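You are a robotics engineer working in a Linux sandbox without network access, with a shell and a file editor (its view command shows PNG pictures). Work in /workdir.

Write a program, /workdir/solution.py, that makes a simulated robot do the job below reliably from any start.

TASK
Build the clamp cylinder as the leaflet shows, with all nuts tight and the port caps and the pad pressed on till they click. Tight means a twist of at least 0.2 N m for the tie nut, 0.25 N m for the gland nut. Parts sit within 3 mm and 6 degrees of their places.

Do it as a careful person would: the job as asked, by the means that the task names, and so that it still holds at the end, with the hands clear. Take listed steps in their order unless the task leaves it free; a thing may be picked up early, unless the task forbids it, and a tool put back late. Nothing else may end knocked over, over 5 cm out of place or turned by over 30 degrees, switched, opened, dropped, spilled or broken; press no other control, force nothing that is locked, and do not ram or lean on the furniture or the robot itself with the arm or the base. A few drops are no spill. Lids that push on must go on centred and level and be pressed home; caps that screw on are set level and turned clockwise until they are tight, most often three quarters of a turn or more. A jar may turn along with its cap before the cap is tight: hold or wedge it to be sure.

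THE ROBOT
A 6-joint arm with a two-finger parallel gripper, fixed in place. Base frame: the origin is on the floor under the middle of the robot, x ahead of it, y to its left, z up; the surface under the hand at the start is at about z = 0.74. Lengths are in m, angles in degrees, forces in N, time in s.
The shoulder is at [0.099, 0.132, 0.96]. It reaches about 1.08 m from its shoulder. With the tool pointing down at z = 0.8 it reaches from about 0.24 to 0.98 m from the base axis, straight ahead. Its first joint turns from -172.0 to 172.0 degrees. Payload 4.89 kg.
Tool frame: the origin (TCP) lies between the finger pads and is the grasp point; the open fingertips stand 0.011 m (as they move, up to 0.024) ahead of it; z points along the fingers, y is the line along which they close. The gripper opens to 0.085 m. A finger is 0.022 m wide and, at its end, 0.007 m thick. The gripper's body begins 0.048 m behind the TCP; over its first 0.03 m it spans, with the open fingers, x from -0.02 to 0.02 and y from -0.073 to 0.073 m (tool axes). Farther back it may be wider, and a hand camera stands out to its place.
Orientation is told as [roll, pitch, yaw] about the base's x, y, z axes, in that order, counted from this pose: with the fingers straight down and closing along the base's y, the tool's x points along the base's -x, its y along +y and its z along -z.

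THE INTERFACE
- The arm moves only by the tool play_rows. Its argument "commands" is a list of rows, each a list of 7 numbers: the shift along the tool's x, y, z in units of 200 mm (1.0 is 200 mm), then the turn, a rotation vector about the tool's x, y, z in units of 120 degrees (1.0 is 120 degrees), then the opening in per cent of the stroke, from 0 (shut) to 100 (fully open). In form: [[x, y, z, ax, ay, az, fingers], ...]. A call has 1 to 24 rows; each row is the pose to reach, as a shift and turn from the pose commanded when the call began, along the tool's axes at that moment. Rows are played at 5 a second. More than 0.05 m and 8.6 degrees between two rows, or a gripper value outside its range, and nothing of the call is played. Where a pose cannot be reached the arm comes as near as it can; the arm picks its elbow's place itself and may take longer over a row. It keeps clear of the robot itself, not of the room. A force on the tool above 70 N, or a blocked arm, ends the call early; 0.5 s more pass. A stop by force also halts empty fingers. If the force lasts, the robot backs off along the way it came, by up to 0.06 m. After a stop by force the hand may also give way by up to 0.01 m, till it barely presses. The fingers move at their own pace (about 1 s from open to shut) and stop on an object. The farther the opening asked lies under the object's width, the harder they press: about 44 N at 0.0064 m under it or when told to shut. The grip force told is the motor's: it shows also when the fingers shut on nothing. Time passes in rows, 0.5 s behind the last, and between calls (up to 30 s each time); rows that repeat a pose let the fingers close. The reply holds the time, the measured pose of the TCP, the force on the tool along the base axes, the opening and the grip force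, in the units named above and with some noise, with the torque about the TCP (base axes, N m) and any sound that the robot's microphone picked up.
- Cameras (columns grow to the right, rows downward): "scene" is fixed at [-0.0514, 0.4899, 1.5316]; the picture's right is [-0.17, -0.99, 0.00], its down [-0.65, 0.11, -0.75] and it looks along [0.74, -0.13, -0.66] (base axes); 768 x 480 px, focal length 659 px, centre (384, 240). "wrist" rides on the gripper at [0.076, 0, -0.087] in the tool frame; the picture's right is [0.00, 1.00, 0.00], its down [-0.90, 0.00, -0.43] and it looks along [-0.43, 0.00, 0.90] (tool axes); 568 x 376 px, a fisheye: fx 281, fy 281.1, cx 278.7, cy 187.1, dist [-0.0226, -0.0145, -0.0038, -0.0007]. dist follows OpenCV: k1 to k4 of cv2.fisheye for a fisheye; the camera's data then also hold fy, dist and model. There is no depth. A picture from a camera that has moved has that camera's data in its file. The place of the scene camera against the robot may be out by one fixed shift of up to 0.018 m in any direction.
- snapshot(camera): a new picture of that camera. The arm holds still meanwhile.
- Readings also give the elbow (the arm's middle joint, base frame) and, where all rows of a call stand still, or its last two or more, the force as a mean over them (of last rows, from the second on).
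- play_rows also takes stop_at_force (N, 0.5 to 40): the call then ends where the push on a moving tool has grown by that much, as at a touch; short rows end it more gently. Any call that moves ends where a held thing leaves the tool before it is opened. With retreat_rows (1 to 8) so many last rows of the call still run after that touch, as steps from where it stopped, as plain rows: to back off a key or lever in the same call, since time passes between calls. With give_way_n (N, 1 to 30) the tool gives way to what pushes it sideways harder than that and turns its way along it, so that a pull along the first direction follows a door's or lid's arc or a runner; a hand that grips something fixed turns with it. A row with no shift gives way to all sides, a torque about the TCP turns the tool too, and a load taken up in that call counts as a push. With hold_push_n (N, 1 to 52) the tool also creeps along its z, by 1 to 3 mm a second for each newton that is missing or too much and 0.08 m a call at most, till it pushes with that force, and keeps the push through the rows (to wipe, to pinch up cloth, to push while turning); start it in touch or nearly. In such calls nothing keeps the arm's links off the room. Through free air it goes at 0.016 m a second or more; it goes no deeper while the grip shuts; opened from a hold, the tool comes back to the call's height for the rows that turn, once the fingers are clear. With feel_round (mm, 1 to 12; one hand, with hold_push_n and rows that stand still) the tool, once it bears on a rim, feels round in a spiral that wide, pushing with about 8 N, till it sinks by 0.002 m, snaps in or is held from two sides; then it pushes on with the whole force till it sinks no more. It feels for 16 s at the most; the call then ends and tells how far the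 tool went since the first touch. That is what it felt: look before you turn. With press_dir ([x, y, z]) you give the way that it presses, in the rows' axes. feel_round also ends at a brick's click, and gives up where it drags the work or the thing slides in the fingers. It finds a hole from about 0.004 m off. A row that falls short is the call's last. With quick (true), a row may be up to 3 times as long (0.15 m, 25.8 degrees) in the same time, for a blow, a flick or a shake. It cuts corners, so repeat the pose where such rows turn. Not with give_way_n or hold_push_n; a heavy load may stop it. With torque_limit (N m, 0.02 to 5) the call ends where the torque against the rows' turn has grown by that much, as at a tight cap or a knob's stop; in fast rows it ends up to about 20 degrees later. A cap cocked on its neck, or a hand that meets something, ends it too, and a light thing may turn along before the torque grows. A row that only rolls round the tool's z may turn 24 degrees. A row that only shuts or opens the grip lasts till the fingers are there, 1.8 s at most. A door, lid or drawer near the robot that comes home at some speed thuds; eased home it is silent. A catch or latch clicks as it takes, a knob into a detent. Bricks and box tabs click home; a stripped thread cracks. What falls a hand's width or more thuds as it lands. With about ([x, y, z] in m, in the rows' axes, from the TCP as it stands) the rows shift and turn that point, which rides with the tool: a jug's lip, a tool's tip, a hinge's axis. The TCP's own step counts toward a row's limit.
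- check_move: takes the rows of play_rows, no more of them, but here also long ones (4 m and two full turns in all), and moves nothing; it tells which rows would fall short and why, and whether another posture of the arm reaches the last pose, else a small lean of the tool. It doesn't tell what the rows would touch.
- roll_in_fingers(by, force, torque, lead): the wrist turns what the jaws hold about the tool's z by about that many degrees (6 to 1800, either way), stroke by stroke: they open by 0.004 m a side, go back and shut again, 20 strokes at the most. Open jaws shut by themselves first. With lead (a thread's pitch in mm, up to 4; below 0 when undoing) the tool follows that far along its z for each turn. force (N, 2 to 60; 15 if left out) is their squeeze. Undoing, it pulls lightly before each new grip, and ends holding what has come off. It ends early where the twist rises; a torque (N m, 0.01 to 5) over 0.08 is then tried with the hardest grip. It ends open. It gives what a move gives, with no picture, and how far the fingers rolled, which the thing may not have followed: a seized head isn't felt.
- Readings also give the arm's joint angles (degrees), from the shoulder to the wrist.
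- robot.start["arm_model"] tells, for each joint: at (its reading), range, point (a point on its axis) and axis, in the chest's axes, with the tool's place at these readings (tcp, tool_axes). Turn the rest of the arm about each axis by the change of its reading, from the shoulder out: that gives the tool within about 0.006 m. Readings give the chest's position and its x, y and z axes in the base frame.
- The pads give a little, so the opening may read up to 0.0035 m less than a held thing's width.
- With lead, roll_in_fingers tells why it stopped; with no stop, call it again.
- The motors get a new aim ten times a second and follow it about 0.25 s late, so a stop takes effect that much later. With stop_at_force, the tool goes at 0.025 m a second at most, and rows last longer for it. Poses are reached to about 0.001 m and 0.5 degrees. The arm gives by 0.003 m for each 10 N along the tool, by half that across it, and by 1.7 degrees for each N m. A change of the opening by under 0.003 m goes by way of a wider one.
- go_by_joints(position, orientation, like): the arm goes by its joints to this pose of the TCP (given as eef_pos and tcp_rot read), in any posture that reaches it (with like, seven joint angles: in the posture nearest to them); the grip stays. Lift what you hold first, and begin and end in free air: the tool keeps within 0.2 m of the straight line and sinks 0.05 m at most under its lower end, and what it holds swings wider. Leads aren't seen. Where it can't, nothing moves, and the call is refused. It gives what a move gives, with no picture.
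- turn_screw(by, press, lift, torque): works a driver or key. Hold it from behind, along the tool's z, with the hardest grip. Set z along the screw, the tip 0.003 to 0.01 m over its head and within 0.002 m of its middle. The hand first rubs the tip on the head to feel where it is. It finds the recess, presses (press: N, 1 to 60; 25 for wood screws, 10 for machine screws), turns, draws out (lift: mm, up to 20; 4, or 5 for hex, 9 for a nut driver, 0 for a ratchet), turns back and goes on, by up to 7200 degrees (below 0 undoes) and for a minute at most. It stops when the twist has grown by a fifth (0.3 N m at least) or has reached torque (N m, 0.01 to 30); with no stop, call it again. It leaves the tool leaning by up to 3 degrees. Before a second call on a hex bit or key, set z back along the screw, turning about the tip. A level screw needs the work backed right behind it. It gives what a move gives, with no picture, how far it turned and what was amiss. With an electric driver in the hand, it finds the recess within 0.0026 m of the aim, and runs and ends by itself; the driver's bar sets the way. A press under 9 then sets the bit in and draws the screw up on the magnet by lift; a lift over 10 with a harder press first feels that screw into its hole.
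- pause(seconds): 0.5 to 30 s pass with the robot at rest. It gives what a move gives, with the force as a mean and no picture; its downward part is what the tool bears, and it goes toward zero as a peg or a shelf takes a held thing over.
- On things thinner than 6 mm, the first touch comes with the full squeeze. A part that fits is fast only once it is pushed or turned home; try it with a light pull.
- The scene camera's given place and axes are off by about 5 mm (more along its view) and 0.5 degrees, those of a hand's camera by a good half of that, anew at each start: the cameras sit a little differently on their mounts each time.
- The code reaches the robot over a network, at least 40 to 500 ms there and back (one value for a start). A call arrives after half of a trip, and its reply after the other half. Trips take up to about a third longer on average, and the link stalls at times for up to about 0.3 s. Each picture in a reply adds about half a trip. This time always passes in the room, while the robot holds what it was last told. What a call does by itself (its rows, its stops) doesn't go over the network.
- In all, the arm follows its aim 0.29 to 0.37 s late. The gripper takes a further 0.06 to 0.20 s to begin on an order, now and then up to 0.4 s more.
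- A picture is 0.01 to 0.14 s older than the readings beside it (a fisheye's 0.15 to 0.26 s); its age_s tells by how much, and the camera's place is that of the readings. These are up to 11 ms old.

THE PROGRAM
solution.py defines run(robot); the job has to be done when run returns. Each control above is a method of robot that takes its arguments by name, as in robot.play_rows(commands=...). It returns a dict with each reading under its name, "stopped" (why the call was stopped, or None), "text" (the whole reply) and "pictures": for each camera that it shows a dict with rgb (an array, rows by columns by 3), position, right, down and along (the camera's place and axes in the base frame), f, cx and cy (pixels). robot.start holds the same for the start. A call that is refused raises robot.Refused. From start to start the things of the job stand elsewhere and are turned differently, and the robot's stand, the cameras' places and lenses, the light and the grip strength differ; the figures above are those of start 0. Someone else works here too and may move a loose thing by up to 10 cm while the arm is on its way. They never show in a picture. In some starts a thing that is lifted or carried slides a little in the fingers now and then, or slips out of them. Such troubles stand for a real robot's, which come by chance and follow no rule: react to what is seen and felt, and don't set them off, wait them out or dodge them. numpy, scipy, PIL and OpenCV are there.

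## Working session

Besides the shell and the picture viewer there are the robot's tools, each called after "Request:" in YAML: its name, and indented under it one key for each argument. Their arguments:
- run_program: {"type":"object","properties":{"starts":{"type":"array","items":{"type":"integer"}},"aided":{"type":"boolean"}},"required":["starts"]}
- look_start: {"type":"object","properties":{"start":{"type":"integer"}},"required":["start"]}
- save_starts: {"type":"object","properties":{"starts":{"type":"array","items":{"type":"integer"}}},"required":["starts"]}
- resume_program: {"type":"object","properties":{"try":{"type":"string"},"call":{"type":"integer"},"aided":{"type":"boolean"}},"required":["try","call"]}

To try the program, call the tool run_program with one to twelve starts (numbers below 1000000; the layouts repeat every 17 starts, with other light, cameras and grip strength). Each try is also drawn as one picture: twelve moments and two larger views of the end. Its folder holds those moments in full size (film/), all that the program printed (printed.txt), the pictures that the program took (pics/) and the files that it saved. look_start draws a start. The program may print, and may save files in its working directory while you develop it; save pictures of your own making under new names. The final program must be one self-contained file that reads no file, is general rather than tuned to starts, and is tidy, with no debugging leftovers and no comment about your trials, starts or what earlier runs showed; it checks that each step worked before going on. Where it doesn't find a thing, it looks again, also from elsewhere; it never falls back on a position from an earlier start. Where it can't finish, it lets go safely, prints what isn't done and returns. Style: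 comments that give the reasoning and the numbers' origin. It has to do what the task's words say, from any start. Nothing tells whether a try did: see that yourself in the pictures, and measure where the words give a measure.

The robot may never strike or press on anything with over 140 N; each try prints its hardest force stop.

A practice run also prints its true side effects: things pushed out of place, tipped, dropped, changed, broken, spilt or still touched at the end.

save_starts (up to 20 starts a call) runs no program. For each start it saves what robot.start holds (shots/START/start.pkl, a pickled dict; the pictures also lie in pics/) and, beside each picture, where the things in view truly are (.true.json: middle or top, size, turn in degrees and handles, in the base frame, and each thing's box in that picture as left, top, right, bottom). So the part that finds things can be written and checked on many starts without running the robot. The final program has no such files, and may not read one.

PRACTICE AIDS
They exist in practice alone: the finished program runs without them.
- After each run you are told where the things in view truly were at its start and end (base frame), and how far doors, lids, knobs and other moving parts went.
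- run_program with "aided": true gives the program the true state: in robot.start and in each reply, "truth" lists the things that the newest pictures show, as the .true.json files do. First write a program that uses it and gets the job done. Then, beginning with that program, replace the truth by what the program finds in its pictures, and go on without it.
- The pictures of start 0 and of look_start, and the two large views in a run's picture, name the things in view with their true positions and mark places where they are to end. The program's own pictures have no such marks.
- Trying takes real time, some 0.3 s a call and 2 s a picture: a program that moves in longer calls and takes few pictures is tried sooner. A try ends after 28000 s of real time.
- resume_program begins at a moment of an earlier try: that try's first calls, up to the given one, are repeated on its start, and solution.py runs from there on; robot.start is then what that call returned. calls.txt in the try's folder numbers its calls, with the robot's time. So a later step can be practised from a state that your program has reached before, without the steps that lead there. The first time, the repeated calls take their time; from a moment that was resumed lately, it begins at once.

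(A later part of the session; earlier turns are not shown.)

```bash
cd /workdir; sed -n 1,400p src/d_job.py
```

```text
# ------------------------------------------------------------------------------------------------ the leaflet

@dataclass(frozen=True)
class Thread:
    pitch: float  # mm
    turn: float   # degrees from the first touch until the nut is tight
    swing: float  # degrees that the hand can roll either way without meeting the piston rod or the wrist's end
    twist: float  # N m that the wrist has to show: what the job asks, and a margin for the sensor's noise


@dataclass(frozen=True, eq=False)
class Place:
    """Where a part belongs; mm and degrees in the base's frame, whose x points to the blue port."""
    kind: Kind
    home: tuple                          # its foot when it is home
    entry: float                         # height at which its foot meets the first thing that it has to fit
    touch: float                         # height at which lowering it ends
    facings: tuple = (0, 90, 180, 270)   # bearings of the hand camera that leave room for the hand
    thread: Thread = None
    clicks: bool = False


# The leaflet's steps, with the heights as they were felt on the parts.  The stop ring is let go just over the
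# barrel and slides down the rod: lower down, the palm would meet the rod's end.
TIE_THREAD, GLAND_THREAD = Thread(1.25, 2240, 60, 0.30), Thread(1.55, 1450, 120, 0.37)
LEAFLET = [[Place(BARREL, (0, 0, 26.3), 31.5, 26.3)],
           [Place(ROD, (0, 0, 31.9), 81, 31.9)],
           [Place(RING, (0, 0, 51.4), 157, 88)],
           [Place(HEAD, (0, 0, 76.9), 101, 77.2)],
           [Place(NUT, (i * TIE, j * TIE, 96.8), 105.5, 104.5, (45 * i * j, 45 * i * j + 180), TIE_THREAD)
            for i, j in CORNERS],
           [Place(BLUE_CAP, (76.2, 0, 29), 36.7, 30.3, (0,), clicks=True),
            Place(RED_CAP, (-76.2, 0, 99.8), 108.3, 101.2, clicks=True)],
           [Place(BUSH, (0, 0, 95.3), 157, 95.3)],
           [Place(WIPER, (0, 0, 119), 157, 119)],
           [Place(GLAND, (0, 0, 104.2), 157, 109.8, thread=GLAND_THREAD)],
           [Place(PAD, (0, 0, 148.4), 157, 149, clicks=True)]]


# ------------------------------------------------------------------------------------------------ grasps

@dataclass(frozen=True)
class Grasp:
    facing: float       # bearing of the hand camera from the fingers
    lean: float = 0.0   # of the hand towards that bearing
    shift: float = 0.0  # of the fingers towards that bearing, away from the part's middle
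    right: float = 0.0  # lean that is taken back before the part is set down again, which turns it over

    @property
    def axes(self):
        return turn(Z * (self.facing + np.pi)) @ DOWN @ turn(Y * -self.lean)

    def width(self, part):
        """Of the part between the fingers, which may take a lying one by its ends."""
        return part.kind.height if abs(self.axes[:, 1] @ part.pose.R[:, 2]) > 0.7 else part.kind.width

    def on(self, part):
        """The tool's pose on the part."""
        kind, ground = part.kind, part.ground
        # A leaning finger's lower corner (11 mm from its middle) has to stay over the ground, or the head's plate.
        least = (kind.tips if kind is HEAD else 3 * MM) + 11 * MM * abs(np.sin(self.lean))
        wanted = kind.tips if part.standing else part.middle[2] - ground[2] - 10 * MM
        # Leaning fingers reach past the middle, but so little that the part is the lower when it is turned over.
        past = min(0.75 * kind.waist, 11 * MM) * np.sin(self.lean)
        tips = ground + Z * max(least, wanted) + heading(self.facing) * (self.shift - past)
        return Pose(tips - self.axes[:, 2] * tip_reach(self.width(part)), self.axes)


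# The widest leans, a quarter turn apart: the camera on one side and its housing on the other clear the bench by 25 mm.
FORWARD, BACKWARD = 43 * DEG, -47 * DEG


def ways_to_take(part):
    """Groups of grasps, the most useful first: those that right a fallen part, then those that only move it."""
    facings = ALL_ROUND
    if part.lying:
        top = bearing(part.pose.R[:, 2])
        yield [Grasp(top, FORWARD, right=part.tilt), Grasp(top + np.pi, BACKWARD, right=-part.tilt)]
        facings = top + np.add.outer([0, 90, 180, 270], [0, -12, 12]).ravel() * DEG
    elif not part.standing:
        yield [Grasp(facing, lean, right=np.sign(lean) * np.pi / 2)
               for facing, lean in product(facings, (FORWARD, BACKWARD))]
    for shifts, lean in product(([0], [-6 * MM, 6 * MM]), np.array([0, 12, 20, 27, 34, 41]) * DEG):
        yield [Grasp(*way) for way in product(facings, {lean, -lean}, shifts)]


# ------------------------------------------------------------------------------------------------ the job

BENCH_Z = 0.74
HOVER = 60 * MM     # over a grasp: the fingertips clear every part, and the camera sees the one below them
OVERLOOK = 0.195    # height of the TCP over the bench at which the fingertips clear the finished cylinder
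CONVINCING = 0.3    # see agreement()
TRIES = 8


class Job:
    def __init__(self, robot):
        self.robot = robot
        self.arm = Arm(robot)
        self.mount = Pose(np.zeros(3), np.eye(3))
        self.base = self.bench = None
        self.trays = []    # the scrap tray, if it has been seen
        self.loose = []    # parts on the bench
        self.placed = {}   # the part at each place that is done
        self.held = None   # the part in the fingers, in the tool frame
        self.let_go = {}   # the end of the last stroke on each nut, see on_nut()
        self.twists = {}   # what the wrist showed there, in N m
        self.hints = []    # spots where a part was last seen before it was given up for lost
        self.blanks = []   # spots on the bench that looked odd, but where there was no part
        self.misses = []   # the tool's poses in grasps that went wrong
        self.in_vain = 0   # how often the part that is due was not to be seen
        self.surveys = self.steps_done = 0

    @property
    def mounted(self):
        return [self.base, *self.placed.values()]

    @property
    def bodies(self):
        return self.loose + self.mounted + self.trays

    @property
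    def carried(self):
        return Body(self.held.kind, self.arm.pose @ self.held.pose)

    def height(self, body):
        """Of its foot over the bench, in mm."""
        return self.base.pose.local(body.pose.p)[2] / MM

    def at(self, place, height=None):
        """The part on its place, at home or at this height.  The head's port points away from the base's."""
        foot = np.r_[place.home[:2], place.home[2] if height is None else height] * MM
        return Body(place.kind, self.base.pose @ upright(foot, np.pi))

    # ---- looking

    def look(self, camera='wrist'):
        picture = self.robot.snapshot(camera=camera)['pictures'][camera]
        return View(picture, self.arm.gap, self.mount) if camera == 'wrist' else View(picture)

    def viewpoint(self, target, roll, height, lean=0.0, ahead=20 * DEG):
        """A pose with the TCP at this height in which the camera sees the target so far ahead of the tool's axis."""
        pose = self.arm.rolled(target, -Z, roll)
        pose = Pose(pose.p, pose.R @ turn(Y * -lean))
        ray = pose.R @ turn(Y * -ahead) @ Z
        eye = pose.R @ CAMERA.p
        return self.within_reach(Pose(target + ray * (height + eye[2] - target[2]) / ray[2] - eye, pose.R))

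    def within_reach(self, pose):
        """The pose, moved towards the middle of the arm's reach (0.55 m from the shoulder) as far as needed."""
        for _ in range(60):
            if self.arm.reaches(pose):
                break
            out = (pose.p - self.arm.shoulder) * [1, 1, 0]
            pose = pose.shifted(10 * MM * unit(out) * np.sign(0.55 - np.linalg.norm(out)))
        return pose

    def base_sightings(self):
        """Where the base may be: as the scene camera shows it, or else as the hand camera does on a sweep."""
        scene = self.look('scene')
        middle = scene.on_level(scene.centre, BENCH_Z)
        yield from find_standing([scene], BASE, middle, 0.45, count=6)[:2]
        for shift in sorted(lattice(X, Y, 0.25, 0.25), key=np.linalg.norm):
            pose = self.viewpoint(middle + shift, 0, BENCH_Z + 0.3, ahead=12 * DEG)
            self.arm.play(self.arm.line(self.arm.aim, pose) + [pose], STROKE)  # falling short does no harm here
            yield from find_standing([self.look()], BASE, middle + shift, 0.25, count=6)[:1]

    def find_base(self):
        """Finds the base, and calibrates the hand camera on it from four sides."""
        for rough in self.base_sightings():
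            poses = [self.viewpoint(rough.pose.p + Z * 0.04, roll * DEG, BENCH_Z + 0.175, lean * DEG)
                     for roll, lean in ((-120, 0), (-40, 15), (40, -15), (120, 0))]
            above = poses[0].shifted(Z * 0.125)
            self.arm.go(above, opening=STROKE)
            found = find_standing([self.look()], BASE, rough.pose.p, 0.06, count=3)
            if not found or found[0].score < CONVINCING:
                continue
            views = []
            for pose in poses:
                self.arm.go(pose)
                views.append(self.look())
            mount, base = calibrate(views, found[0])
            note('base', mm(base.pose.p), round(rough.score, 2), round(found[0].score, 2), round(base.score, 2))
            if base.score > CONVINCING:
                self.mount, self.base, self.bench = mount, base, Bench(base.pose.p)
                self.bench.learn(views, [base])
                return
            self.arm.go(above)
        raise Trouble('the base is nowhere to be seen')

    def overview(self):
        """Pictures of the bench from four places over it, each time from another side."""
        side = bearing(self.base.pose.R[:, 1]) + (0, 60, -60)[self.surveys % 3] * DEG
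        self.surveys += 1
        views = []
        for x, y in ((-0.22, -0.03), (-0.22, 0.2), (0.22, 0.2), (0.22, -0.03)):
            target = self.base.pose.world([x, y, 0])
            roll = wrap(bearing(self.arm.rolled(target, -Z, 0).R[:, 0]) - side)
            self.travel(self.viewpoint(target, roll, BENCH_Z + 0.3, ahead=12 * DEG), STROKE)
            views.append(self.look())
        return views

    def missing(self):
        """The kinds of the parts that are neither on their places nor known to be on the bench."""
        wanted = Counter(place.kind for step in LEAFLET for place in step if place not in self.placed)
        return list(wanted - Counter(body.kind for body in self.loose))

    def is_vacant(self, spot):
        """Whether neither a known part nor a place on the cylinder is there; a port's collar looks like its cap."""
        known = self.loose + [self.at(place) for step in LEAFLET for place in step]
        return all(np.linalg.norm((spot - body.middle)[:2]) > 15 * MM for body in known)

    def survey(self):
        """Brings the list of loose parts up to date."""
        last_place = self.arm.pose.p  # a part that has just slipped out is likely to be near
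        views = self.overview()
        self.trays = find_tray(views, self.base.pose.p, self.mounted) or self.trays
        self.loose = [body for body in self.loose
                      if shows(views, fit(views, body, (1.5, 1.5, 0, 0, 0, 2), self.bodies), self.bodies)]
        known = len(self.loose)
        found = [body for kind in self.missing()
                 for body in find_standing(views, kind, self.base.pose.world([0, 0.07, 0]), 0.5, self.bodies)]
        for body in sorted(found, key=lambda body: -body.score):
            if body.score > CONVINCING and body.kind in self.missing() and self.is_vacant(body.middle):
                self.loose.append(body)
        note('survey', known, [(b.kind.name, round(float(b.score), 2)) for b in self.loose[known:]][-3:], 'missing', [k.name for k in self.missing()], 'tray', [(mm(self.base.pose.local(t.pose.p)), round(t.score, 2)) for t in self.trays])
        self.bench.learn(views, self.bodies)
        # The parts are laid out upright.  One that turns up later may have fallen, and from this high a part on its
        # head looks much like one on its foot.
        for body in self.loose[known:] if self.surveys > 1 else []:
            if body.kind.round:
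                self.loose.remove(body)
                self.examine(body.ground)
        if self.missing():
            self.search(views, last_place)
        self.hints = []

    def search(self, views, near):
        """Looks for the missing parts on the flat tops of the cylinder, and wherever the bench looks odd."""
        spots = self.bench.odd_spots(views, {kind.colour for kind in self.missing()}, self.bodies, near)
        for kind, level in product(self.missing(), np.array([10.7, 25.5, 97]) * MM):  # foot plate, block and head
            for body in find_standing(views, kind, self.base.pose.p + Z * level, 0.11, self.bodies, 4):
                ledge = self.bench.under(body.middle, self.mounted)
                if body.score > CONVINCING and abs(ledge[2] - body.pose.p[2]) < 2 * MM:
                    spots.insert(0, body.ground)
        fresh = [spot for spot in spots if all(np.linalg.norm(spot - old) > 15 * MM for old in self.blanks)]
        if not fresh:
            self.blanks = []
        for spot in fresh[:1] + self.hints + fresh[1:4]:
            if self.missing() and self.is_vacant(spot) and not self.examine(spot):
                self.blanks.append(spot)

    def examine(self, spot):
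        """Looks closely at a spot from three sides; returns whether a missing part rests there, in whatever way."""
        kinds = [kind for kind in self.missing() if kind.round]  # the head is too big to be missed from high up
        if not kinds:
            return False
        spot = self.bench.under(spot, self.mounted + self.trays)
        tallest = max(kind.height for kind in kinds)
        grounds = self.bench.open_among(spot + lattice(X, Y, max(24 * MM, tallest / 3), max(1.5 * MM, tallest / 40)))
        self.bench.build(self.bodies)
        views = []
        for roll in sorted(np.array([-120, 0, 120]) * DEG, key=lambda roll: roll * -self.arm.roll(self.arm.aim)):
            poses = (self.viewpoint(spot + Z * 10 * MM, roll, height, 12 * DEG, 25 * DEG)
                     for height in np.arange(spot[2] + tallest + 0.05, BENCH_Z + 0.3, 15 * MM))
            pose = next((pose for pose in poses if self.room(pose, STROKE) >= 12 * MM), None)
            if pose:
                self.travel(pose, STROKE)
                views.append(self.look())
        if not views or not len(grounds):
            return False
        # The edge of a big thing can fit a lying part well in one picture, but not in two.
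        fits = [identify(views, kind, grounds, self.bodies) for kind in kinds]
        merits = [np.median(closeness(views, part, self.bodies)) * shows(views, part, self.bodies) for part in fits]
        part = fits[np.argmax(merits)]
        note('examined', mm(self.base.pose.local(spot))[:2], part.kind.name, 'tilt', round(part.tilt / DEG), 'at', mm(self.base.pose.local(part.middle)), 'score %.2f close %.2f colour %.2f' % (part.score, max(merits), colour_share(views, part, self.bodies)))
        # A part that leans on something fits none of its rests well, so in the end a poorer fit has to do.
        if max(merits) < (0.15 if self.in_vain < 2 else 0.08) or not self.is_vacant(part.middle):
            return False
        self.loose.append(part)
        return True

    def in_sight(self, part, pose):
        """Whether nothing on the bench's map stands between the part and the hand camera at this pose."""
        return self.bench.room(np.linspace(part.middle, (pose @ CAMERA).p, 40)) > 0

    def confirm(self, part, leeway):
        """Looks whether a part is still where it was seen, and notes its place more exactly."""
        others = [body for body in self.bodies if body is not part]
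        self.bench.build(others, part.ground[2])
        if not self.in_sight(part, self.arm.pose):
            note('confirm', part.kind.name, 'hidden')
            return
        views = [self.look()]
        sight = unit(part.middle - views[0].camera.p)
        axes = turn(Z * bearing(sight))
        depth = float(sight[2] < -0.5)  # a camera that is low over the bench can't tell how far off the part is
        near = best_shift(views, part, lattice(depth * axes[:, 0], axes[:, 1], 8 * MM, MM), others)
        # The mirror images on a lying steel part can fit nearly as well as its edges, so the nearer fit is favoured.
        seen = max((fit(views, guess, (3 * depth, 3, 0, 0, 0, 5), others, axes) for guess in (part, near)),
                   key=lambda body: body.score - 0.012 * np.linalg.norm(body.middle - part.middle) / MM)
        note('confirm', part.kind.name, mm(seen.pose.p - part.pose.p), round(seen.score, 2), round(colour_share(views, seen, others), 2), depth)
        # From this close, glare and mirror images can take the colour out of a part whose outline is plain to see.
        if not (seen.score > 0.38 or shows(views, seen, others)) or np.linalg.norm(seen.middle - part.middle) > leeway:
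            raise Trouble('it is no longer where it was seen')
        part.pose = seen.pose

    def find_at(self, place):
        """The part, if it is seen at its place or anywhere on the way down to it."""
        over = Grasp(self.facing(place)).on(self.at(place))
        self.travel(over.shifted(Z * (self.base.pose.p[2] + OVERLOOK - over.p[2])))
        views = [self.look()]
        others = [self.base] + [body for where, body in self.placed.items() if where is not place]
        doubt = (1.5, 1.5, 2, 0, 0, 0 if place.kind.round else 2)
        part = fit(views, self.at(place), doubt, others)
        if part.score < 0.4:
            on_the_way = max((self.at(place, z) for z in np.arange(place.home[2], place.entry + 2, 1.5)),
                             key=lambda body: agreement(views, body, others))
            part = max(part, fit(views, on_the_way, doubt, others), key=lambda body: body.score)
        note('find_at', place.kind.name, mm(self.base.pose.local(part.pose.p)), round(part.score, 2), round(colour_share(views, part, others), 2))
        return part if part.score > CONVINCING else None

    def is_home(self, part, place):
        """Within 2.5 mm: the job allows 3, and the pictures are good to about 1."""
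        return part is not None and np.linalg.norm(part.pose.p - self.at(place).pose.p) < 2.5 * MM

    # ---- carrying

    def room(self, pose, opening, held=None, aloft=False):
        """The margin that the arm, the hand and a held part keep from all things at this pose; -1 out of reach."""
        links = self.arm.links(pose)
        if links is None:
            return -1
        points = [links, pose.world(hand_points(round(opening, 3)))]
        if held:
            points.append((pose @ held.pose).world(edge_points(held.kind, 5 * MM)[0]))
        return self.bench.room(np.vstack(points), aloft)

    def travel(self, goal, opening=None):
        """Up, across on the lowest level that is clear, and down to the goal."""
        start = self.arm.aim
        if np.linalg.norm((goal.p - start.p)[:2]) < 5 * MM and np.linalg.norm(turn_of(start.R.T @ goal.R)) < 5 * DEG:
            return self.arm.go(goal, opening=opening)
        width = self.arm.gap if opening is None else opening
        self.bench.build(self.bodies)
        for level in np.arange(max(start.p[2], goal.p[2]), max(start.p[2], goal.p[2], BENCH_Z + 0.35) + MM, 10 * MM):
            a, b = (self.within_reach(pose.shifted(Z * (level - pose.p[2]))) for pose in (start, goal))
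            if all(self.room(pose, width, self.held, True) >= 12 * MM for pose in self.arm.line(a, b, 15 * MM)):
                break
        if np.linalg.norm(a.p - start.p) > MM:
            self.arm.go(a)
        self.arm.go(*[b] * int(np.linalg.norm(b.p - goal.p) > MM), goal, opening=opening)

    def facing(self, place):
        """The bearing of the camera at this place that keeps the wrist nearest to the middle of its range."""
        facings = bearing(self.base.pose.R[:, 0]) + np.array(place.facings) * DEG
        return min(facings, key=lambda facing: abs(self.arm.roll(Grasp(facing).on(self.at(place)))))

    def room_for(self, grasp, part, spare):
        """The margin of this grasp with the fingers so much wider than the part; -1 out of reach."""
        pose, opening = grasp.on(part), grasp.width(part) + spare
        if opening > STROKE or not self.arm.reaches(pose.shifted(Z * HOVER)):
            return -1
        # On their way in, the fingers must not catch anything else, such as the tray's wall.
        return min(self.room(pose, gap) for gap in (opening, grasp.width(part)))

    def least_room(self, part):
        """The map may be wrong where grasps have failed, so each of them raises the margin that is asked for."""
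        return Bench.MARGINS[min(3, sum(np.linalg.norm((miss.p - part.middle)[:2]) < 30 * MM for miss in self.misses))]

    def plan_grasp(self, part, place):
        """The most useful grasp that there is room for, with the widest margins and the least roll, and its opening."""
        self.bench.build([body for body in self.bodies if body is not part], part.ground[2])
        for grasps in ways_to_take(part):
            options = []
            for grasp, spare in product(grasps, (16 * MM, 8 * MM)):
                room, pose = self.room_for(grasp, part, spare), grasp.on(part)
                if room < self.least_room(part) or any(pose.is_near(miss, 10 * MM, 35 * DEG) for miss in self.misses):
                    continue
                merit = min(room / MM, 12.5) + spare / MM / 4 - 1.5 * abs(self.arm.roll(pose))
                merit += 4 * sum(self.in_sight(part, pose.shifted(Z * z)) for z in (0, HOVER))
                if not part.kind.round and not grasp.lean:
                    # The head goes on in one way only, and hangs level if the fingers close in line with its port.
                    if abs(self.arm.roll(self.at(place).pose @ part.pose.inverse() @ pose)) > ROLL_LIMIT - 15 * DEG:
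                        continue
                    merit += 4 * abs(pose.R[:, 1] @ part.pose.R[:, 0])
                options.append((merit, grasp, grasp.width(part) + spare))
            if options:
                return max(options, key=lambda option: option[0])[1:]
        return None, None

    def plan_drag(self, part):
        """A pose with the shut fingertips on top of the part, and the shortest shift that takes it into the open."""
        self.bench.build([body for body in self.bodies if body is not part], part.ground[2])
        skin = np.vstack(list(part.hulls()))
        top = skin[skin[:, 2] > skin[:, 2].max() - MM]
        # Pressed up to halfway out, it does not tip.  Leaning fingertips touch with an edge, 11 mm from their middle.
        touches = [top.mean(0), *(top.mean(0) + top[::1 + len(top) // 7]) / 2]
```

```bash
cd /workdir; sed -n 400,780p src/d_job.py
```

```text
        touches = [top.mean(0), *(top.mean(0) + top[::1 + len(top) // 7]) / 2]
        leans = [*np.array([0, 20, -20, 35, -35]) * DEG, FORWARD, BACKWARD]
        poses = [Pose(touch - axes @ [11 * MM * np.sign(lean), 0, tip_reach(0)], axes)
                 for touch, lean, facing in product(touches, leans, ALL_ROUND) for axes in [Grasp(facing, lean).axes]]
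        poses = [pose for pose in poses if self.room(pose, 0) > 0 and self.arm.reaches(pose.shifted(Z * HOVER))]
        poses.sort(key=lambda pose: 20 * pose.R[2, 2] - min(self.room(pose, 0) / MM, 7.5) + abs(self.arm.roll(pose)))
        # The part may slide along what it lies against: shrunk by two of the map's cells, it has to have a free path.
        core = skin - 2 * Bench.CELL * unit((skin - part.middle) * [1, 1, 0])
        for shift in sorted(lattice(X, Y, 56 * MM, 8 * MM), key=np.linalg.norm) if poses else []:
            there = Body(part.kind, part.pose.shifted(shift))
            if (self.bench.room(np.vstack([core + shift * share for share in (0.5, 0.75, 1)])) > 0
                    and any(self.room_for(grasp, there, 8 * MM) >= max(5 * MM, self.least_room(part))
                            for grasps in ways_to_take(there) for grasp in grasps if not grasp.shift)):
                for pose in poses:
                    if all(self.room(pose.shifted(shift * share), 0) > 0 for share in (0.5, 1)):
                        return pose, shift
        raise Trouble('there is no room for the fingers')

    def drag(self, part):
        """Draws a part out of a nook by the pads' friction on its top, and returns where it should be now."""
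        pose, shift = self.plan_drag(part)
        note('drag', part.kind.name, 'lean', round(np.arccos(-pose.R[2, 2]) / DEG), mm(shift))
        self.travel(pose.shifted(Z * 30 * MM), 0)
        self.arm.feel(-Z * 38 * MM, 3)
        self.arm.play([self.arm.aim.shifted(-Z * MM)] * 2)  # the arm's give turns 1 mm into 3 N
        self.arm.feel(shift, 15, 3 * MM)
        self.arm.go(self.arm.aim.shifted(Z * 30 * MM))
        return part.ground + shift

    def close_on(self, part, grasp):
        """From over the part: feels down round it, makes sure that it is between the fingers, and grips it."""
        pose = grasp.on(part)
        self.arm.go_exactly(pose.shifted(Z * (self.arm.aim.p[2] - pose.p[2] - 8 * MM)))
        if self.arm.feel(pose.p - self.arm.aim.p, 5, 4.5 * MM):
            raise Trouble('the fingers met something on the way down')
        self.confirm(part, 3.5 * MM)
        self.arm.grip(0)
        # The pads give, so the gap may read up to 3.5 mm under the part's width.
        if not -4.5 * MM < self.arm.gap - grasp.width(part) < 2 * MM:
            raise Trouble(f'the fingers shut to {self.arm.gap / MM:.0f} mm')
        self.arm.bite = self.arm.gap
        # The fingers centre what they grip, and square up what lies askew.
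        askew = wrap(4 * (grasp.facing - bearing(part.pose.R[:, 2]))) / 4 if part.lying else 0
        self.held = Body(part.kind, self.arm.pose.inverse() @ part.pose.turned(Z * askew, part.middle))
        self.held.pose = self.held.pose.shifted(-Y * self.held.middle[1])

    def take(self, place):
        """Picks up a part for this place, upright and from straight above; it may have to be moved or righted first."""
        for _ in range(TRIES):
            part = min((body for body in self.loose if body.kind is place.kind), default=None,
                       key=lambda body: body.tilt + np.linalg.norm(body.pose.p - self.arm.shoulder))
            if not part:
                self.in_vain += 1
                raise Trouble('it is not to be seen on the bench')
            grasp, opening = self.plan_grasp(part, place)
            try:
                if grasp:
                    note('grasp', part.kind.name, round(part.tilt / DEG), [round(a / DEG) for a in (grasp.facing, grasp.lean, grasp.right)], grasp.shift)
                    self.travel(grasp.on(part).shifted(Z * HOVER), opening)
                    self.confirm(part, 7 * MM)
                    self.close_on(part, grasp)
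                else:
                    spot = self.drag(part)
            except Trouble:
                self.misses = self.misses[-5:] + [grasp.on(part)] if grasp else []
                self.hints.append(part.ground)
                raise
            finally:
                self.loose.remove(part)  # it is in the fingers now, or else it has to be looked for afresh
            if not grasp:
                self.examine(spot)
            elif part.standing and grasp == Grasp(grasp.facing):
                return
            else:
                self.set_down(grasp.lean - grasp.right)
        raise Trouble('it does not come to stand upright')

    def free_spot(self, lean, taken):
        """The tool's pose, at this lean, on the nearest spot where the held part can be taken well again."""
        kind, now = self.held.kind, self.carried
        self.bench.build(self.bodies)
        spots = np.r_[now.middle[:2], self.base.pose.p[2]] + lattice(X, Y, 0.42, 15 * MM)
        ring = np.vstack([heading(ALL_ROUND) * r * (kind.width / 2 + 22 * MM) for r in (0.3, 0.65, 1)])
        facings = bearing(self.arm.aim.R[:, 0]) + np.array(sorted(range(-180, 180, 30), key=abs)) * DEG
        for spot in sorted(spots, key=lambda spot: np.linalg.norm(spot - now.middle)):
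            if self.bench.room(spot + ring) < 12 * MM or any(np.linalg.norm(spot - old) < 60 * MM for old in taken):
                continue
            for facing in facings:
                goal = Pose(spot, Grasp(facing, lean).axes)
                goal = goal.shifted(spot - Body(kind, goal @ self.held.pose).ground)
                part = Body(kind, goal @ self.held.pose)
                if (self.arm.reaches(goal.shifted(Z * HOVER))
                        and self.room(goal, self.arm.gap + 10 * MM, self.held) >= 7 * MM
                        and any(self.room_for(grasp, part, 16 * MM) >= 7 * MM for grasp in next(ways_to_take(part)))):
                    return goal
        raise Trouble('there is no free spot to set it down')

    def set_down(self, lean=0.0):
        """Sets the held part on a free spot.  If it bears too early, a part that was not seen may be under it."""
        taken = []
        for _ in range(3):
            self.travel(self.free_spot(lean, taken).shifted(Z * 20 * MM))
            self.arm.feel(-Z * 26 * MM, 4, 2 * MM)
            part = self.carried
            if part.ground[2] < self.base.pose.p[2] + 8 * MM:  # the flattest part is 11 mm high
                break
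            taken.append(part.ground)
        tilt = min(np.array(part.kind.rests) * DEG, key=lambda tilt: abs(tilt - part.tilt))
        yaw = bearing(part.pose.R[:, 2 if part.lying else 0])
        self.loose.append(resting(part.kind, np.r_[part.middle[:2], self.base.pose.p[2]], tilt, yaw))
        self.release(part.kind)
        # The two ends of a lying cap look alike, so it may have been set on its head.
        if lean and part.standing and part.kind.round:
            self.examine(self.loose.pop().ground)

    def release(self, kind):
        """Opens the fingers round a part of this kind, and lifts them off it."""
        self.held = None
        if self.arm.opening < kind.width + 5 * MM:
            self.arm.grip(kind.width + 10 * MM)
        if self.arm.aim.p[2] < BENCH_Z + 0.25:
            self.arm.go(self.within_reach(self.arm.aim.shifted(Z * (kind.height - kind.tips + 20 * MM))))

    def sits_well(self, bumped):
        """Looks how the part sits in the fingers.  In free air it can only have slid down them, which is allowed for
        while they still hold 4.5 mm of it.  A bump may have pushed it across, and that looks the same to the camera."""
        views, axes, part = [self.look()], self.arm.pose.R, self.carried
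        near = best_shift(views, part, np.arange(-6, 20)[:, None] * MM * axes[:, 2], self.bodies)
        seen = fit(views, near, (0.5, 1, 4, 0, 0, 3), self.bodies, axes)
        slid = (seen.pose.p - part.pose.p) @ axes[:, 2]
        note('in hand', mm((seen.pose.p - part.pose.p) @ axes), round(seen.score, 2))
        most = 2 * MM if bumped else part.kind.height - part.kind.tips - 4.5 * MM
        if seen.score < 0.2 or not -2 * MM < slid < most:
            return False
        if abs(slid) < 1.5 * MM:  # within the fit's own scatter
            seen.pose = seen.pose.shifted(-slid * axes[:, 2])
        self.held = Body(part.kind, self.arm.pose.inverse() @ seen.pose)
        return True

    def first_facing(self, place):
        """A nut is put on with the wrist rolled back, ready for the first stroke."""
        return self.facing(place) + (place.thread.swing * DEG if place.thread else 0)

    def holding_at(self, place, height):
        """The tool's pose that has the held part on its place at this height."""
        goal = self.at(place, height).pose
        tool = goal @ self.held.pose.inverse()
        if place.kind.round:
            tool = tool.turned(Z * (self.first_facing(place) - bearing(tool.R[:, 0])), goal.p)
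        return tool

    def bring(self, place, bumped):
        """Carries the held part to just over its place."""
        self.travel(self.holding_at(place, place.entry + 16))
        if not self.sits_well(bumped):
            self.set_down()
            raise Trouble('it has slid in the fingers')
        self.arm.go_exactly(self.holding_at(place, place.entry + 4))

    # ---- fitting

    def lower(self, place):
        """Lowers the held part till it bears.  If it stops on a rim, feels round for the way in."""
        end = place.touch - (0 if place.kind is RING else 7)
        for feel_round in (False, True):
            if feel_round:
                self.arm.play([self.arm.aim] * 2, hold_push_n=10, feel_round=3)
            self.arm.feel(Z * (end - self.height(self.carried)) * MM, 6)
            if self.height(self.carried) < place.touch + 2.5:
                return
        raise Trouble(f'it sticks {self.height(self.carried) - place.touch:.0f} mm too high')

    def is_fast(self):
        """Whether the held part stands a light pull."""
        self.arm.relax()
        fast = self.arm.feel(Z * 5 * MM, 4, 0.7 * MM)
        self.arm.relax()
        return fast

    def press(self, place):
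        """Presses till it clicks.  The arm gives, so that each 4 mm add about 7 N."""
        self.arm.sounds = ''
        self.lower(place)
        for _ in range(5):
            if 'snap' in self.arm.sounds:
                break
            self.arm.feel(-Z * 4 * MM, 15, 0.5 * MM)
        if 'snap' not in self.arm.sounds and not self.is_fast():
            raise Trouble('it does not click')
        report(place.kind, 'clicked' if 'snap' in self.arm.sounds else 'no click was heard, but it stands a pull')
        self.arm.relax()

    def on_nut(self, place, left, rolled):
        """The tool on a nut that has so many degrees left to go, rolled to one end of its swing (-1 or 1)."""
        nut = self.at(place, place.home[2] + place.thread.pitch * max(left, 0) / 360)
        return Grasp(self.facing(place) - rolled * place.thread.swing * DEG).on(nut)

    def screw(self, place):
        """Starts a nut on its thread, and runs it down to a good half turn short of its seat."""
        thread, wide = place.thread, place.kind.width + 7 * MM
        stroke = 2 * thread.swing
        self.lower(place)
        self.arm.relax()
        self.arm.feel(-Z * 2 * MM, 10, MM)
        start, axis = self.arm.aim, self.carried.pose.p
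        poses = [start.turned(-Z * angle * DEG, axis) for angle in np.arange(8, stroke + 1, 8)]
        if self.arm.play(poses + poses[-1:], torque_limit=0.15):
            self.arm.go(start)
            raise Trouble('it binds at the start of its thread')
        if not self.is_fast():
            raise Trouble('its thread has not caught')
        left = min(thread.turn - stroke, (self.height(self.carried) - place.home[2]) / thread.pitch * 360)
        self.held = None
        self.arm.grip(wide)
        self.arm.go_exactly(self.on_nut(place, left, 1))
        while left - stroke > 200:
            # A light grip (2 to 3 mm under the width) would slip before the thread came to harm.
            self.arm.regrip(self.on_nut(place, left - stroke / 2, -1), wide, place.kind.width - 4 * MM)
            if self.arm.roll_by(stroke * DEG, 23.9 * DEG, torque_limit=0.15):
                break
            left -= stroke

    def put_on(self, place, stuck):
        """One try: takes a part from the bench, or the one that is stuck short of its place, and fits it."""
        if stuck:
            grasp = Grasp(self.first_facing(place))
            self.travel(grasp.on(stuck).shifted(Z * HOVER), place.kind.width + 10 * MM)
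            self.close_on(stuck, grasp)
        else:
            bumped = bool(self.held)
            if not self.held:
                self.take(place)
            self.bring(place, bumped)
        (self.screw if place.thread else self.press if place.clicks else self.lower)(place)

    def install(self, place):
        """Puts a part on its place, whatever happens to it on the way."""
        stuck, self.in_vain = None, 0
        for _ in range(2 * TRIES):
            fitted = attempt(place.kind, self.put_on, place, stuck)
            stuck = None
            if not fitted and self.lift_off(place):
                continue
            try:
                over_place = np.linalg.norm((self.arm.pose.p - self.at(place).pose.p)[:2]) < 30 * MM
                self.release(place.kind)
                stuck = self.find_at(place) if over_place else None
                if not stuck:
                    self.survey()
                # A nut is still short of home here.  A plain part that has slid home by itself is as good as fitted.
                elif fitted if place.thread else self.is_home(stuck, place) and (fitted or not place.clicks):
                    self.placed[place] = self.at(place)
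                    return
            except Trouble as trouble:
                report(place.kind, trouble)
        raise Failure(f'the {place.kind.name} would not go on')

    def lift_off(self, place):
        """After a trouble: whether the part still hangs straight in the fingers, and has come up clear of its place."""
        if not self.held or self.held.tilt < 170 * DEG:
            return False
        try:
            self.arm.play([self.arm.aim] * 2)
            rise = place.entry + 10 - self.height(self.carried)
            return rise < 0 or not self.arm.feel(Z * rise * MM, 12, 3 * MM)
        except Trouble:
            return False

    def do_up(self, place, twist, pace):
        """Turns a nut on by this angle a row till the wrist shows the twist, and returns by how many degrees."""
        wide, swing, turned = place.kind.width + 7 * MM, place.thread.swing * DEG, 0.0
        # The fingers slip round a nut till they lie on two of its flats.  Taking it again where they were let go
        # makes the angle the nut's own.
        rolled = self.let_go.get(place, -1)
        grasp = self.on_nut(place, 100, rolled)
        self.travel(grasp.shifted(Z * (place.kind.height + 12 * MM)), wide)
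        self.arm.go_exactly(grasp.shifted(Z * (place.kind.height + 2 * MM)))
        if self.arm.feel(grasp.p - self.arm.aim.p, 6, 3 * MM):
            raise Trouble('the fingers met something on the way down')
        while turned < place.thread.turn * DEG:
            self.arm.regrip(grasp, wide, 0)
            if abs(self.arm.gap - place.kind.width) > 4 * MM:
                raise Trouble('it is not between the fingers')
            # A grip under 26 N slips before the whole margin is reached, and has to do with less of it.
            goal = twist * np.clip(self.arm.reading['gripper_force'] / 26, 0.88, 1)
            tight = self.arm.roll_by((1 - rolled) * swing, pace, torque_limit=goal) and self.hold_twist(goal)
            stroke = self.arm.roll(self.arm.pose) - self.arm.roll(grasp)
            turned += stroke
            if tight:
                self.let_go[place] = np.clip(rolled + (stroke - 5 * DEG) / swing, -1, 0.95)  # 5: the pads' give
                self.twists[place] = self.arm.reading['ft_torque'][2]
                self.release(place.kind)
                note('did up', round(turned / DEG, 1))
                return turned / DEG
            rolled, grasp = -1, self.on_nut(place, 100, -1)
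        raise Trouble('it turns on and on')

    def hold_twist(self, twist):
        """After a stop the wrist springs back; turns on in small steps till it shows the twist at rest."""
        for _ in range(15):
            self.arm.roll_by(0.6 * DEG, 0.3 * DEG)
            if self.arm.reading['ft_torque'][2] > twist:
                return True
        return False

    def tighten(self, places):
        """Snug first, so that the head stays level.  Then round after round, as each nut eases its neighbours: till
        none turns any further, which takes three rounds at most (after that only the fingers slip)."""
        kind, twist = places[0].kind, places[0].thread.twist
        rounds = 0
        for _ in range(TRIES):
            try:
                # The arm follows 0.3 s late: at 1.5 degrees a row it goes on by only 2 degrees after a stop.
                goal, pace = (twist, 1.5 * DEG) if rounds else (twist / 2, 6 * DEG)
                turns = [self.do_up(place, goal, pace) for place in places]
                settled = rounds >= 3 or (rounds and max(turns) < 18)
                if settled and all(self.is_home(self.find_at(place), place) for place in places):
                    report(kind, f'tight at {min(self.twists[place] for place in places):.2f} N m or more')
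                    return
                rounds += 1
            except Trouble as trouble:
                report(kind, trouble)
                attempt(kind, self.release, kind)
        raise Failure(f'a {kind.name} does not get tight on its seat')

    def build(self):
        if not any(attempt(BASE, self.find_base) for _ in range(3)):
            raise Failure('the base was not found')
        attempt(BASE, self.survey)
        for step in LEAFLET:
            for place in step:
                self.install(place)
            if step[0].thread:
                self.tighten(step)
            self.steps_done += 1
        # The caps and the pad are the only parts that a later touch could have taken off again.
        for place in [place for place in self.placed if place.clicks]:
            if not self.is_home(self.find_at(place), place):
                del self.placed[place]
                self.install(place)

    def stand_clear(self):
        """Sets down what the fingers may still hold, and lifts the open hand well over everything."""
        if self.held:
            kind = self.held.kind
            if not attempt(kind, self.set_down):
                self.release(kind)
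        up = self.within_reach(self.arm.aim.shifted(Z * max(0, BENCH_Z + 0.3 - self.arm.aim.p[2])))
        self.arm.go(up)
        self.arm.grip(STROKE)


def report(kind, news):
    print(f'{kind.name}: {news}')
    note('TROUBLE' if isinstance(news, Exception) else 'NEWS', news)


def attempt(kind, action, *arguments):
    """Does something to a part of this kind, and returns whether that went without trouble."""
    try:
        action(*arguments)
    except Trouble as trouble:
        report(kind, trouble)
        return False
    return True


def run(robot):
    job = Job(robot)
    try:
        job.build()
        print('The clamp cylinder is built.')
    except Exception as reason:  # whatever it was, the hand has to let go safely
        left = dict.fromkeys(place.kind.name for step in LEAFLET[job.steps_done:] for place in step)
        print(f'Stopped: {reason}.  Not done: {", ".join(left) or "the last check"}.')
    attempt(BASE, job.stand_clear)
```

```bash
cd /workdir; cat dev/lib.py dev/flip.py dev/ed.py dev/drop.py dev/full.py; cat dev/wrap.py
```

```text
import glob,pickle,time,json,sys
exec(''.join(open(f).read() for f in sorted(glob.glob('/workdir/src/*.py'))))
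PARTS = [BARREL, ROD, RING, HEAD, NUT, BLUE_CAP, RED_CAP, BUSH, WIPER, GLAND, PAD]
def mm(v): return np.round(np.asarray(v) * 1000, 1).tolist()
class Fake:
    def __init__(s,n=0): s.start=pickle.load(open(f'/workdir/shots/{n}/start.pkl','rb'))
def note(*a): print('   #',*a)
def load(run):
    L=[]; f=open(glob.glob(f'/workdir/runs/{run}/log.pkl')[0],'rb')
    while True:
        try: L.append(pickle.load(f))
        except EOFError: break
    return L[0] if isinstance(L[0],list) else L
KINDS={k.name:k for k in PARTS+[BASE,TRAY]}; KINDS['x']=NUT
def unpack(t): return t and Body(KINDS[t[0]], Pose(t[1], t[2]), t[3])
def view_of(e,mount=None): return View(e['pic'],e['read']['finger_gap'],mount or Pose(*e['state']['mount']))
def job_at(L,i,n):
    """A Job as it was at picture i (bench map from all high pictures before)."""
    j=Job(Fake(n)); st=L[i]['state']; j.mount=Pose(*st['mount']); j.loose=[unpack(t) for t in st['loose']]
    m=[unpack(t) for t in st['mounted']]; j.base=m[0]; j.placed=dict(zip([p for s in LEAFLET for p in s],m[1:])); j.held=unpack(st['held'])
    T0=find_tray([view_of(e,j.mount) for e in L[6:10]],j.base.pose.p,[j.base]); j.trays=[unpack(t) for t in st['trays']] if st.get('trays') else T0
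    j.bench=Bench(j.base.pose.p); j.bench.learn([view_of(e,j.mount) for e in L[2:10]],[j.base]+T0+[unpack(t) for t in L[10]['state']['loose']])
    return j
exec(open('/workdir/dev/lib.py').read())
import re
C=[]
for f in sorted(glob.glob('/workdir/runs/018*/trace.txt')+glob.glob('/workdir/runs/020*/trace.txt')):
    snaps=[]; L=None; seen=set(); run=f.split('/')[-2]
    for l in open(f):
        m=re.match(r'\d+ snap (\d+)',l)
        if m: snaps.append(int(m[1]))
        m=re.match(r'\s+# examined \[(.*?), (.*?)\] ([a-z ]+) tilt (\d+) at \[(.*?), (.*?), (.*?)\]',l)
        if m: last=(m,snaps[-3:])
        m2=re.match(r'\s+# examine \w+ truth \[(.*?), (.*?), (.*?)\] (\d+)',l)
        if m2:
            m,S=last; x,y,z=map(float,m2.groups()[:3]); kind=KINDS[m[3]]; t=int(m2[4])
            if np.hypot(x-float(m[5]),y-float(m[6]))<4 and (t<3 or t>177) and 180 in kind.rests and (m[3],round(x/5),t) not in seen:
                seen.add((m[3],round(x/5),t)); L=L or load(run); st=L[S[0]]['state']; base=unpack(st['mounted'][0])
                g=base.pose.world(np.array([float(m[5]),float(m[6]),max(0,z-kind.height*500)*(z-kind.height*500>2)])*MM)
                C.append(dict(run=run,kind=kind.name,tilt=180*(t>90),said=int(m[4]),E=[L[i] for i in S],g=g,others=st['mounted']+st.get('trays',[])))
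L=load('021_start46'); st=L[149]['state']; C.append(dict(run='021_start46',kind='clamp pad',tilt=180,said=0,E=L[149:152],g=unpack(st['mounted'][0]).pose.world([-.3247,-.0438,0]),others=st['mounted']))
pickle.dump(C,open('/workdir/v/flip.pkl','wb')); print(sorted(Counter((c['kind'],c['tilt'],c['said']) for c in C).items()))
A,B,C,D=('/workdir/src/'+n for n in ('a_shapes.py','b_vision.py','c_arm.py','d_job.py'))
def sub(path, old, new):
    s=open(path).read(); assert s.count(old)==1, (s.count(old), old); open(path,'w').write(s.replace(old,new))
def block(path,start,end,new):
    s=open(path).read(); assert s.count(start)==1,(s.count(start),start); i=s.index(start); j=s.index(end,i) if end else len(s); open(path,'w').write(s[:i]+new+s[j:])
NAMES={'barrel':'cylinder barrel','head':'cylinder head','blue port cap':'port cap','red port cap':'port cap'}
class Done(Exception): pass
class Dev(Job):
    lost=(); mode=None; testing=False
    def missing(self):
        wanted=Counter(p.kind for s in LEAFLET for p in s if p not in self.placed)
        return list(wanted-Counter(b.kind for b in self.loose)-Counter(self.lost))
    def truths(self,kind): return [t for t in self.robot.truth or [] if t['name']==NAMES.get(kind.name,kind.name)]
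    def tell(self,tag,kind,near):
        T=self.truths(kind)
        if T:
            t=min(T,key=lambda t:np.linalg.norm((t['centre']-near)[:2])); note(tag,'truth',mm(self.base.pose.local(t['centre'])),t['tilt'])
    def overview(self):
        views=[]; seen={}
        look=self.look
        def spy(*a):
            v=look(*a)
            for t in self.truths(self.kind) if self.testing else []:
                if all(np.linalg.norm((t['centre']-b.middle)[:2])>0.012 for b in self.bodies if b.kind.name!='base'): seen[tuple(mm(self.base.pose.local(t['centre'])))]=t['tilt']
            return v
        self.look=spy
        try: views=Job.overview(self)
        finally: del self.look
        if self.testing: note('LANDED',seen)
        return views
    def examine(self,spot):
        r=Job.examine(self,spot)
        if self.testing: self.tell('examine %s'%r,self.kind,spot)
        return r
    def bring(self,place,bumped):
        if not self.testing: return Job.bring(self,place,bumped)
        rng=self.rng
        if self.mode is None:
            self.arm.go(self.arm.aim.shifted(Z*0.02)); self.look(); self.tell('HELD',place.kind,self.arm.pose.p); self.set_down(); raise Done
        mode,self.mode=self.mode,None
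        if mode=='lift':
            h=rng.uniform(0.05,0.14); rows=self.arm.line(self.arm.aim,self.within_reach(self.arm.aim.shifted(Z*0.18)))
            self.arm.bite=0; self.arm.play(rows+rows[-1:],[0 if p.p[2]-self.arm.aim.p[2]<h-0.02 else STROKE for p in rows+rows[-1:]])
        else:
            s=rng.choice([-1,1])
            xyz={'tray':lambda:self.base.pose.local(self.trays[0].pose.world([rng.uniform(-.035,.035),rng.uniform(-.02,.02),0.04])),
                 'base':lambda:[s*rng.uniform(.06,.095),rng.uniform(-.05,.05),0.04],
                 'side':lambda:[rng.uniform(-.08,.08),s*rng.uniform(.075,.09),0.03],
                 'leaflet':lambda:[rng.uniform(-.2,.2),-0.15,0.04],
                 'carry':lambda:[rng.uniform(-.2,.2),rng.uniform(-.1,.15),0.17]}[mode]()
            self.bench.build(self.bodies); P=self.base.pose.world(xyz)
            def options():
                for dz in np.arange(0,0.2,0.015):
                    for f in sorted(ALL_ROUND,key=lambda f:abs(self.arm.roll(Pose(P,Grasp(f).axes)))):
                        g=Pose(P,Grasp(f).axes); g=g.shifted(P+Z*dz-(g@self.held.pose).p)
                        if self.room(g,self.arm.gap+0.012,self.held,True)>=0.007: yield g
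            self.travel(next(options(),self.arm.aim.shifted(Z*0.05))); note('drop at',mm(self.base.pose.local(self.carried.pose.p))); self.arm.grip(self.arm.gap+0.012)
        self.held=None; self.t0=self.robot.t; self.robot.cap=self.robot.t+330
        raise Trouble('DROPPED '+mode)
def run(robot):
    r=Rec(robot); j=Dev(r); r.job=j; n=int(os.getcwd().split('start')[-1]); j.rng=rng=np.random.default_rng(n+SEED)
    j.find_base(); j.survey()
    if n%3:
        for step in LEAFLET[:4]: j.install(step[0])
    kinds=[NUT,NUT,NUT,NUT,BLUE_CAP,RED_CAP,BUSH,WIPER,GLAND,PAD] if n%3 else [BARREL,ROD,RING,HEAD,BARREL,ROD,RING,HEAD,PAD,NUT]
    j.testing=True; j.lost=[]
    while r.t<1150 and kinds:
        j.kind=kind=kinds.pop(rng.integers(len(kinds))); place=next(p for s in LEAFLET for p in s if p.kind is kind)
        if kind in j.lost and kind is not NUT: continue
        j.mode=mode=rng.choice(['lift','carry'] if kind in (BARREL,ROD,HEAD) else ['lift','tray','base','side','leaflet','carry'],p=[.85,.15] if kind in (BARREL,ROD,HEAD) else [.4,.17,.1,.1,.1,.13])
        note('=== TEST',kind.name,mode); r.cap=r.t+330; j.t0=r.t
        hide=[b for b in j.loose if b.kind is NUT][1:] if kind is NUT else []
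        for b in hide: b.kind=XNUT
        j.lost+=[NUT]*len(hide)
        try: j.install(place)
        except Done: res='ok'
        except Failure as e:
            res='FAILED'; r.cap=1e9; j.look(); j.look('scene'); attempt(kind,j.release,kind); j.loose=[b for b in j.loose if b.kind is not kind]; j.lost.append(kind)
        else: res='installed'
        for b in hide: b.kind=NUT; j.lost.remove(NUT)
        note('=== RESULT',kind.name,mode,res,round(r.t-j.t0)); print('==',kind.name,mode,res,round(r.t-j.t0))
    r.cap=1e9; j.stand_clear(); j.look('scene')
XNUT=Kind('x','steel',NUT.solids,NUT.width,NUT.tips)
def report(kind,trouble): note('TROUBLE',trouble)
SEED=100
def true_nuts(j,tag=''):
    if j.robot.start.get('truth') is None: return
    j.robot.snapshot(camera='wrist'); T=j.robot.truth
    t=min((t for t in T if 'nut' in t['name']),key=lambda t:np.linalg.norm((t['centre']-j.arm.pose.p)[:2]))
    note('true',tag,t['yaw'],t['centre'][2],'tool',j.arm.reading['tcp_rot'][2],'T',j.arm.reading['ft_torque'][2],'gap',mm(j.arm.gap))
class Dev(Job):
    def hold_twist(self,twist):
        true_nuts(self,'stop'); r=Job.hold_twist(self,twist); true_nuts(self,'held %s'%r); return r
def run(robot):
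    r=Rec(robot); r.cap=3600; j=Dev(r); r.job=j
    try:
        j.build(); print('DONE', round(r.t), 's', r.n, 'calls')
    except (Trouble, Failure) as e:
        print('FAILED',e); r.cap=1e9; j.look(); j.look('scene')
    r.cap=1e9; j.stand_clear()


# ---- development harness (not part of the final program)
import pickle, time, os, sys
REC = None
PARTS = [BARREL, ROD, RING, HEAD, NUT, BLUE_CAP, RED_CAP, BUSH, WIPER, GLAND, PAD]
class Rec:
    def __init__(s, robot):
        global REC
        REC = s
        s.r = robot; s.start = robot.start; s.Refused = robot.Refused; s.n = 0; s.np = 0; s.cap = 2000; s.log = open('log.pkl', 'wb'); s.truth = None; s.f = open('trace.txt', 'w'); s.t0 = time.time(); s.t = robot.start.get('t', 0); s.last = {k: v for k, v in s.start.items() if k not in ('pictures', 'truth')}; s.job = None
    def __getattr__(s, name):
        def f(**kw):
            if s.t > s.cap: raise Failure('dev time cap')
            r = getattr(s.r, name)(**kw); s.n += 1
            if name == 'snapshot':
                print(s.n, 'snap', s.np, file=s.f, flush=True); s.keep(dict(pic=r['pictures'][kw['camera']], n=s.n, read=s.last, truth=r.get('truth'), state=state_of(s.job) if s.job and s.job.base else None))
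            else:
                s.last = {k: v for k, v in r.items() if k not in ('pictures', 'truth')}; s.t = r.get('t', s.t)
                known = ('t:', 'eef_pos', 'tcp_rot', 'force:', 'mean force', 'ft_torque', 'finger_gap', 'gripper_force', 'joint angles', 'elbow', 'joints allow', 'chest')
                extra = ' | '.join(l for l in r['text'].splitlines() if not l.startswith(known))
                extra = extra.replace('the force on the tool changed by as much as was asked', 'FORCE').split("; the commanded pose now lies")[0] + ''.join(' | ' + l for l in r['text'].splitlines() if 'sound' in l)
                o = ' '.join(f'{k[:9]}={v}' for k, v in kw.items() if k != 'commands')
                j = s.job; p = np.array(r['eef_pos'])
                if j and j.base:
                    ro, pi, ya = np.array(r['tcp_rot']) * DEG
                    tool = Pose(p, turn(Z * ya) @ turn(Y * pi) @ turn(X * ro) @ DOWN)
                    p = ('foot', mm(j.base.pose.local((tool @ j.held.pose).p))) if j.held else ('tcp', mm(j.base.pose.local(p)))
                    F, T = (np.round(np.array(v) @ j.base.pose.R, 2).tolist() for v in (r.get('mean force', r.get('force')), r['ft_torque']))
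                    F = np.round(F, 1).tolist()
                else: p = ('', mm(p)); F = T = ''
                print(s.n, 't%.0f/%.0f' % (s.t, time.time() - s.t0), name[:4], len(kw.get('commands', [])), o, *p, r.get('tcp_rot'), 'F', F, 'T', T, 'g', mm(r.get('finger_gap')), round(r.get('gripper_force')), extra, file=s.f, flush=True)
            return r
        return f
    def keep(s, d):
        pickle.dump(d, s.log); s.log.flush(); s.np += 1
        if d['truth'] and s.job and s.job.base:
            s.truth = d['truth']
def note(*a):
    print('   #', *a, file=REC.f, flush=True)
def mm(v): return np.round(np.asarray(v) * 1000, 1).tolist()
def pack(b): return b and (b.kind.name, b.pose.p.copy(), b.pose.R.copy(), b.score)
def unpack(t): return t and Body({k.name: k for k in PARTS + [BASE, TRAY]}[t[0]], Pose(t[1], t[2]), t[3])
def state_of(j):
    return dict(mount=(j.mount.p, j.mount.R), loose=[pack(b) for b in j.loose], mounted=[pack(b) for b in j.mounted], held=pack(j.held), trays=[pack(b) for b in j.trays])
```

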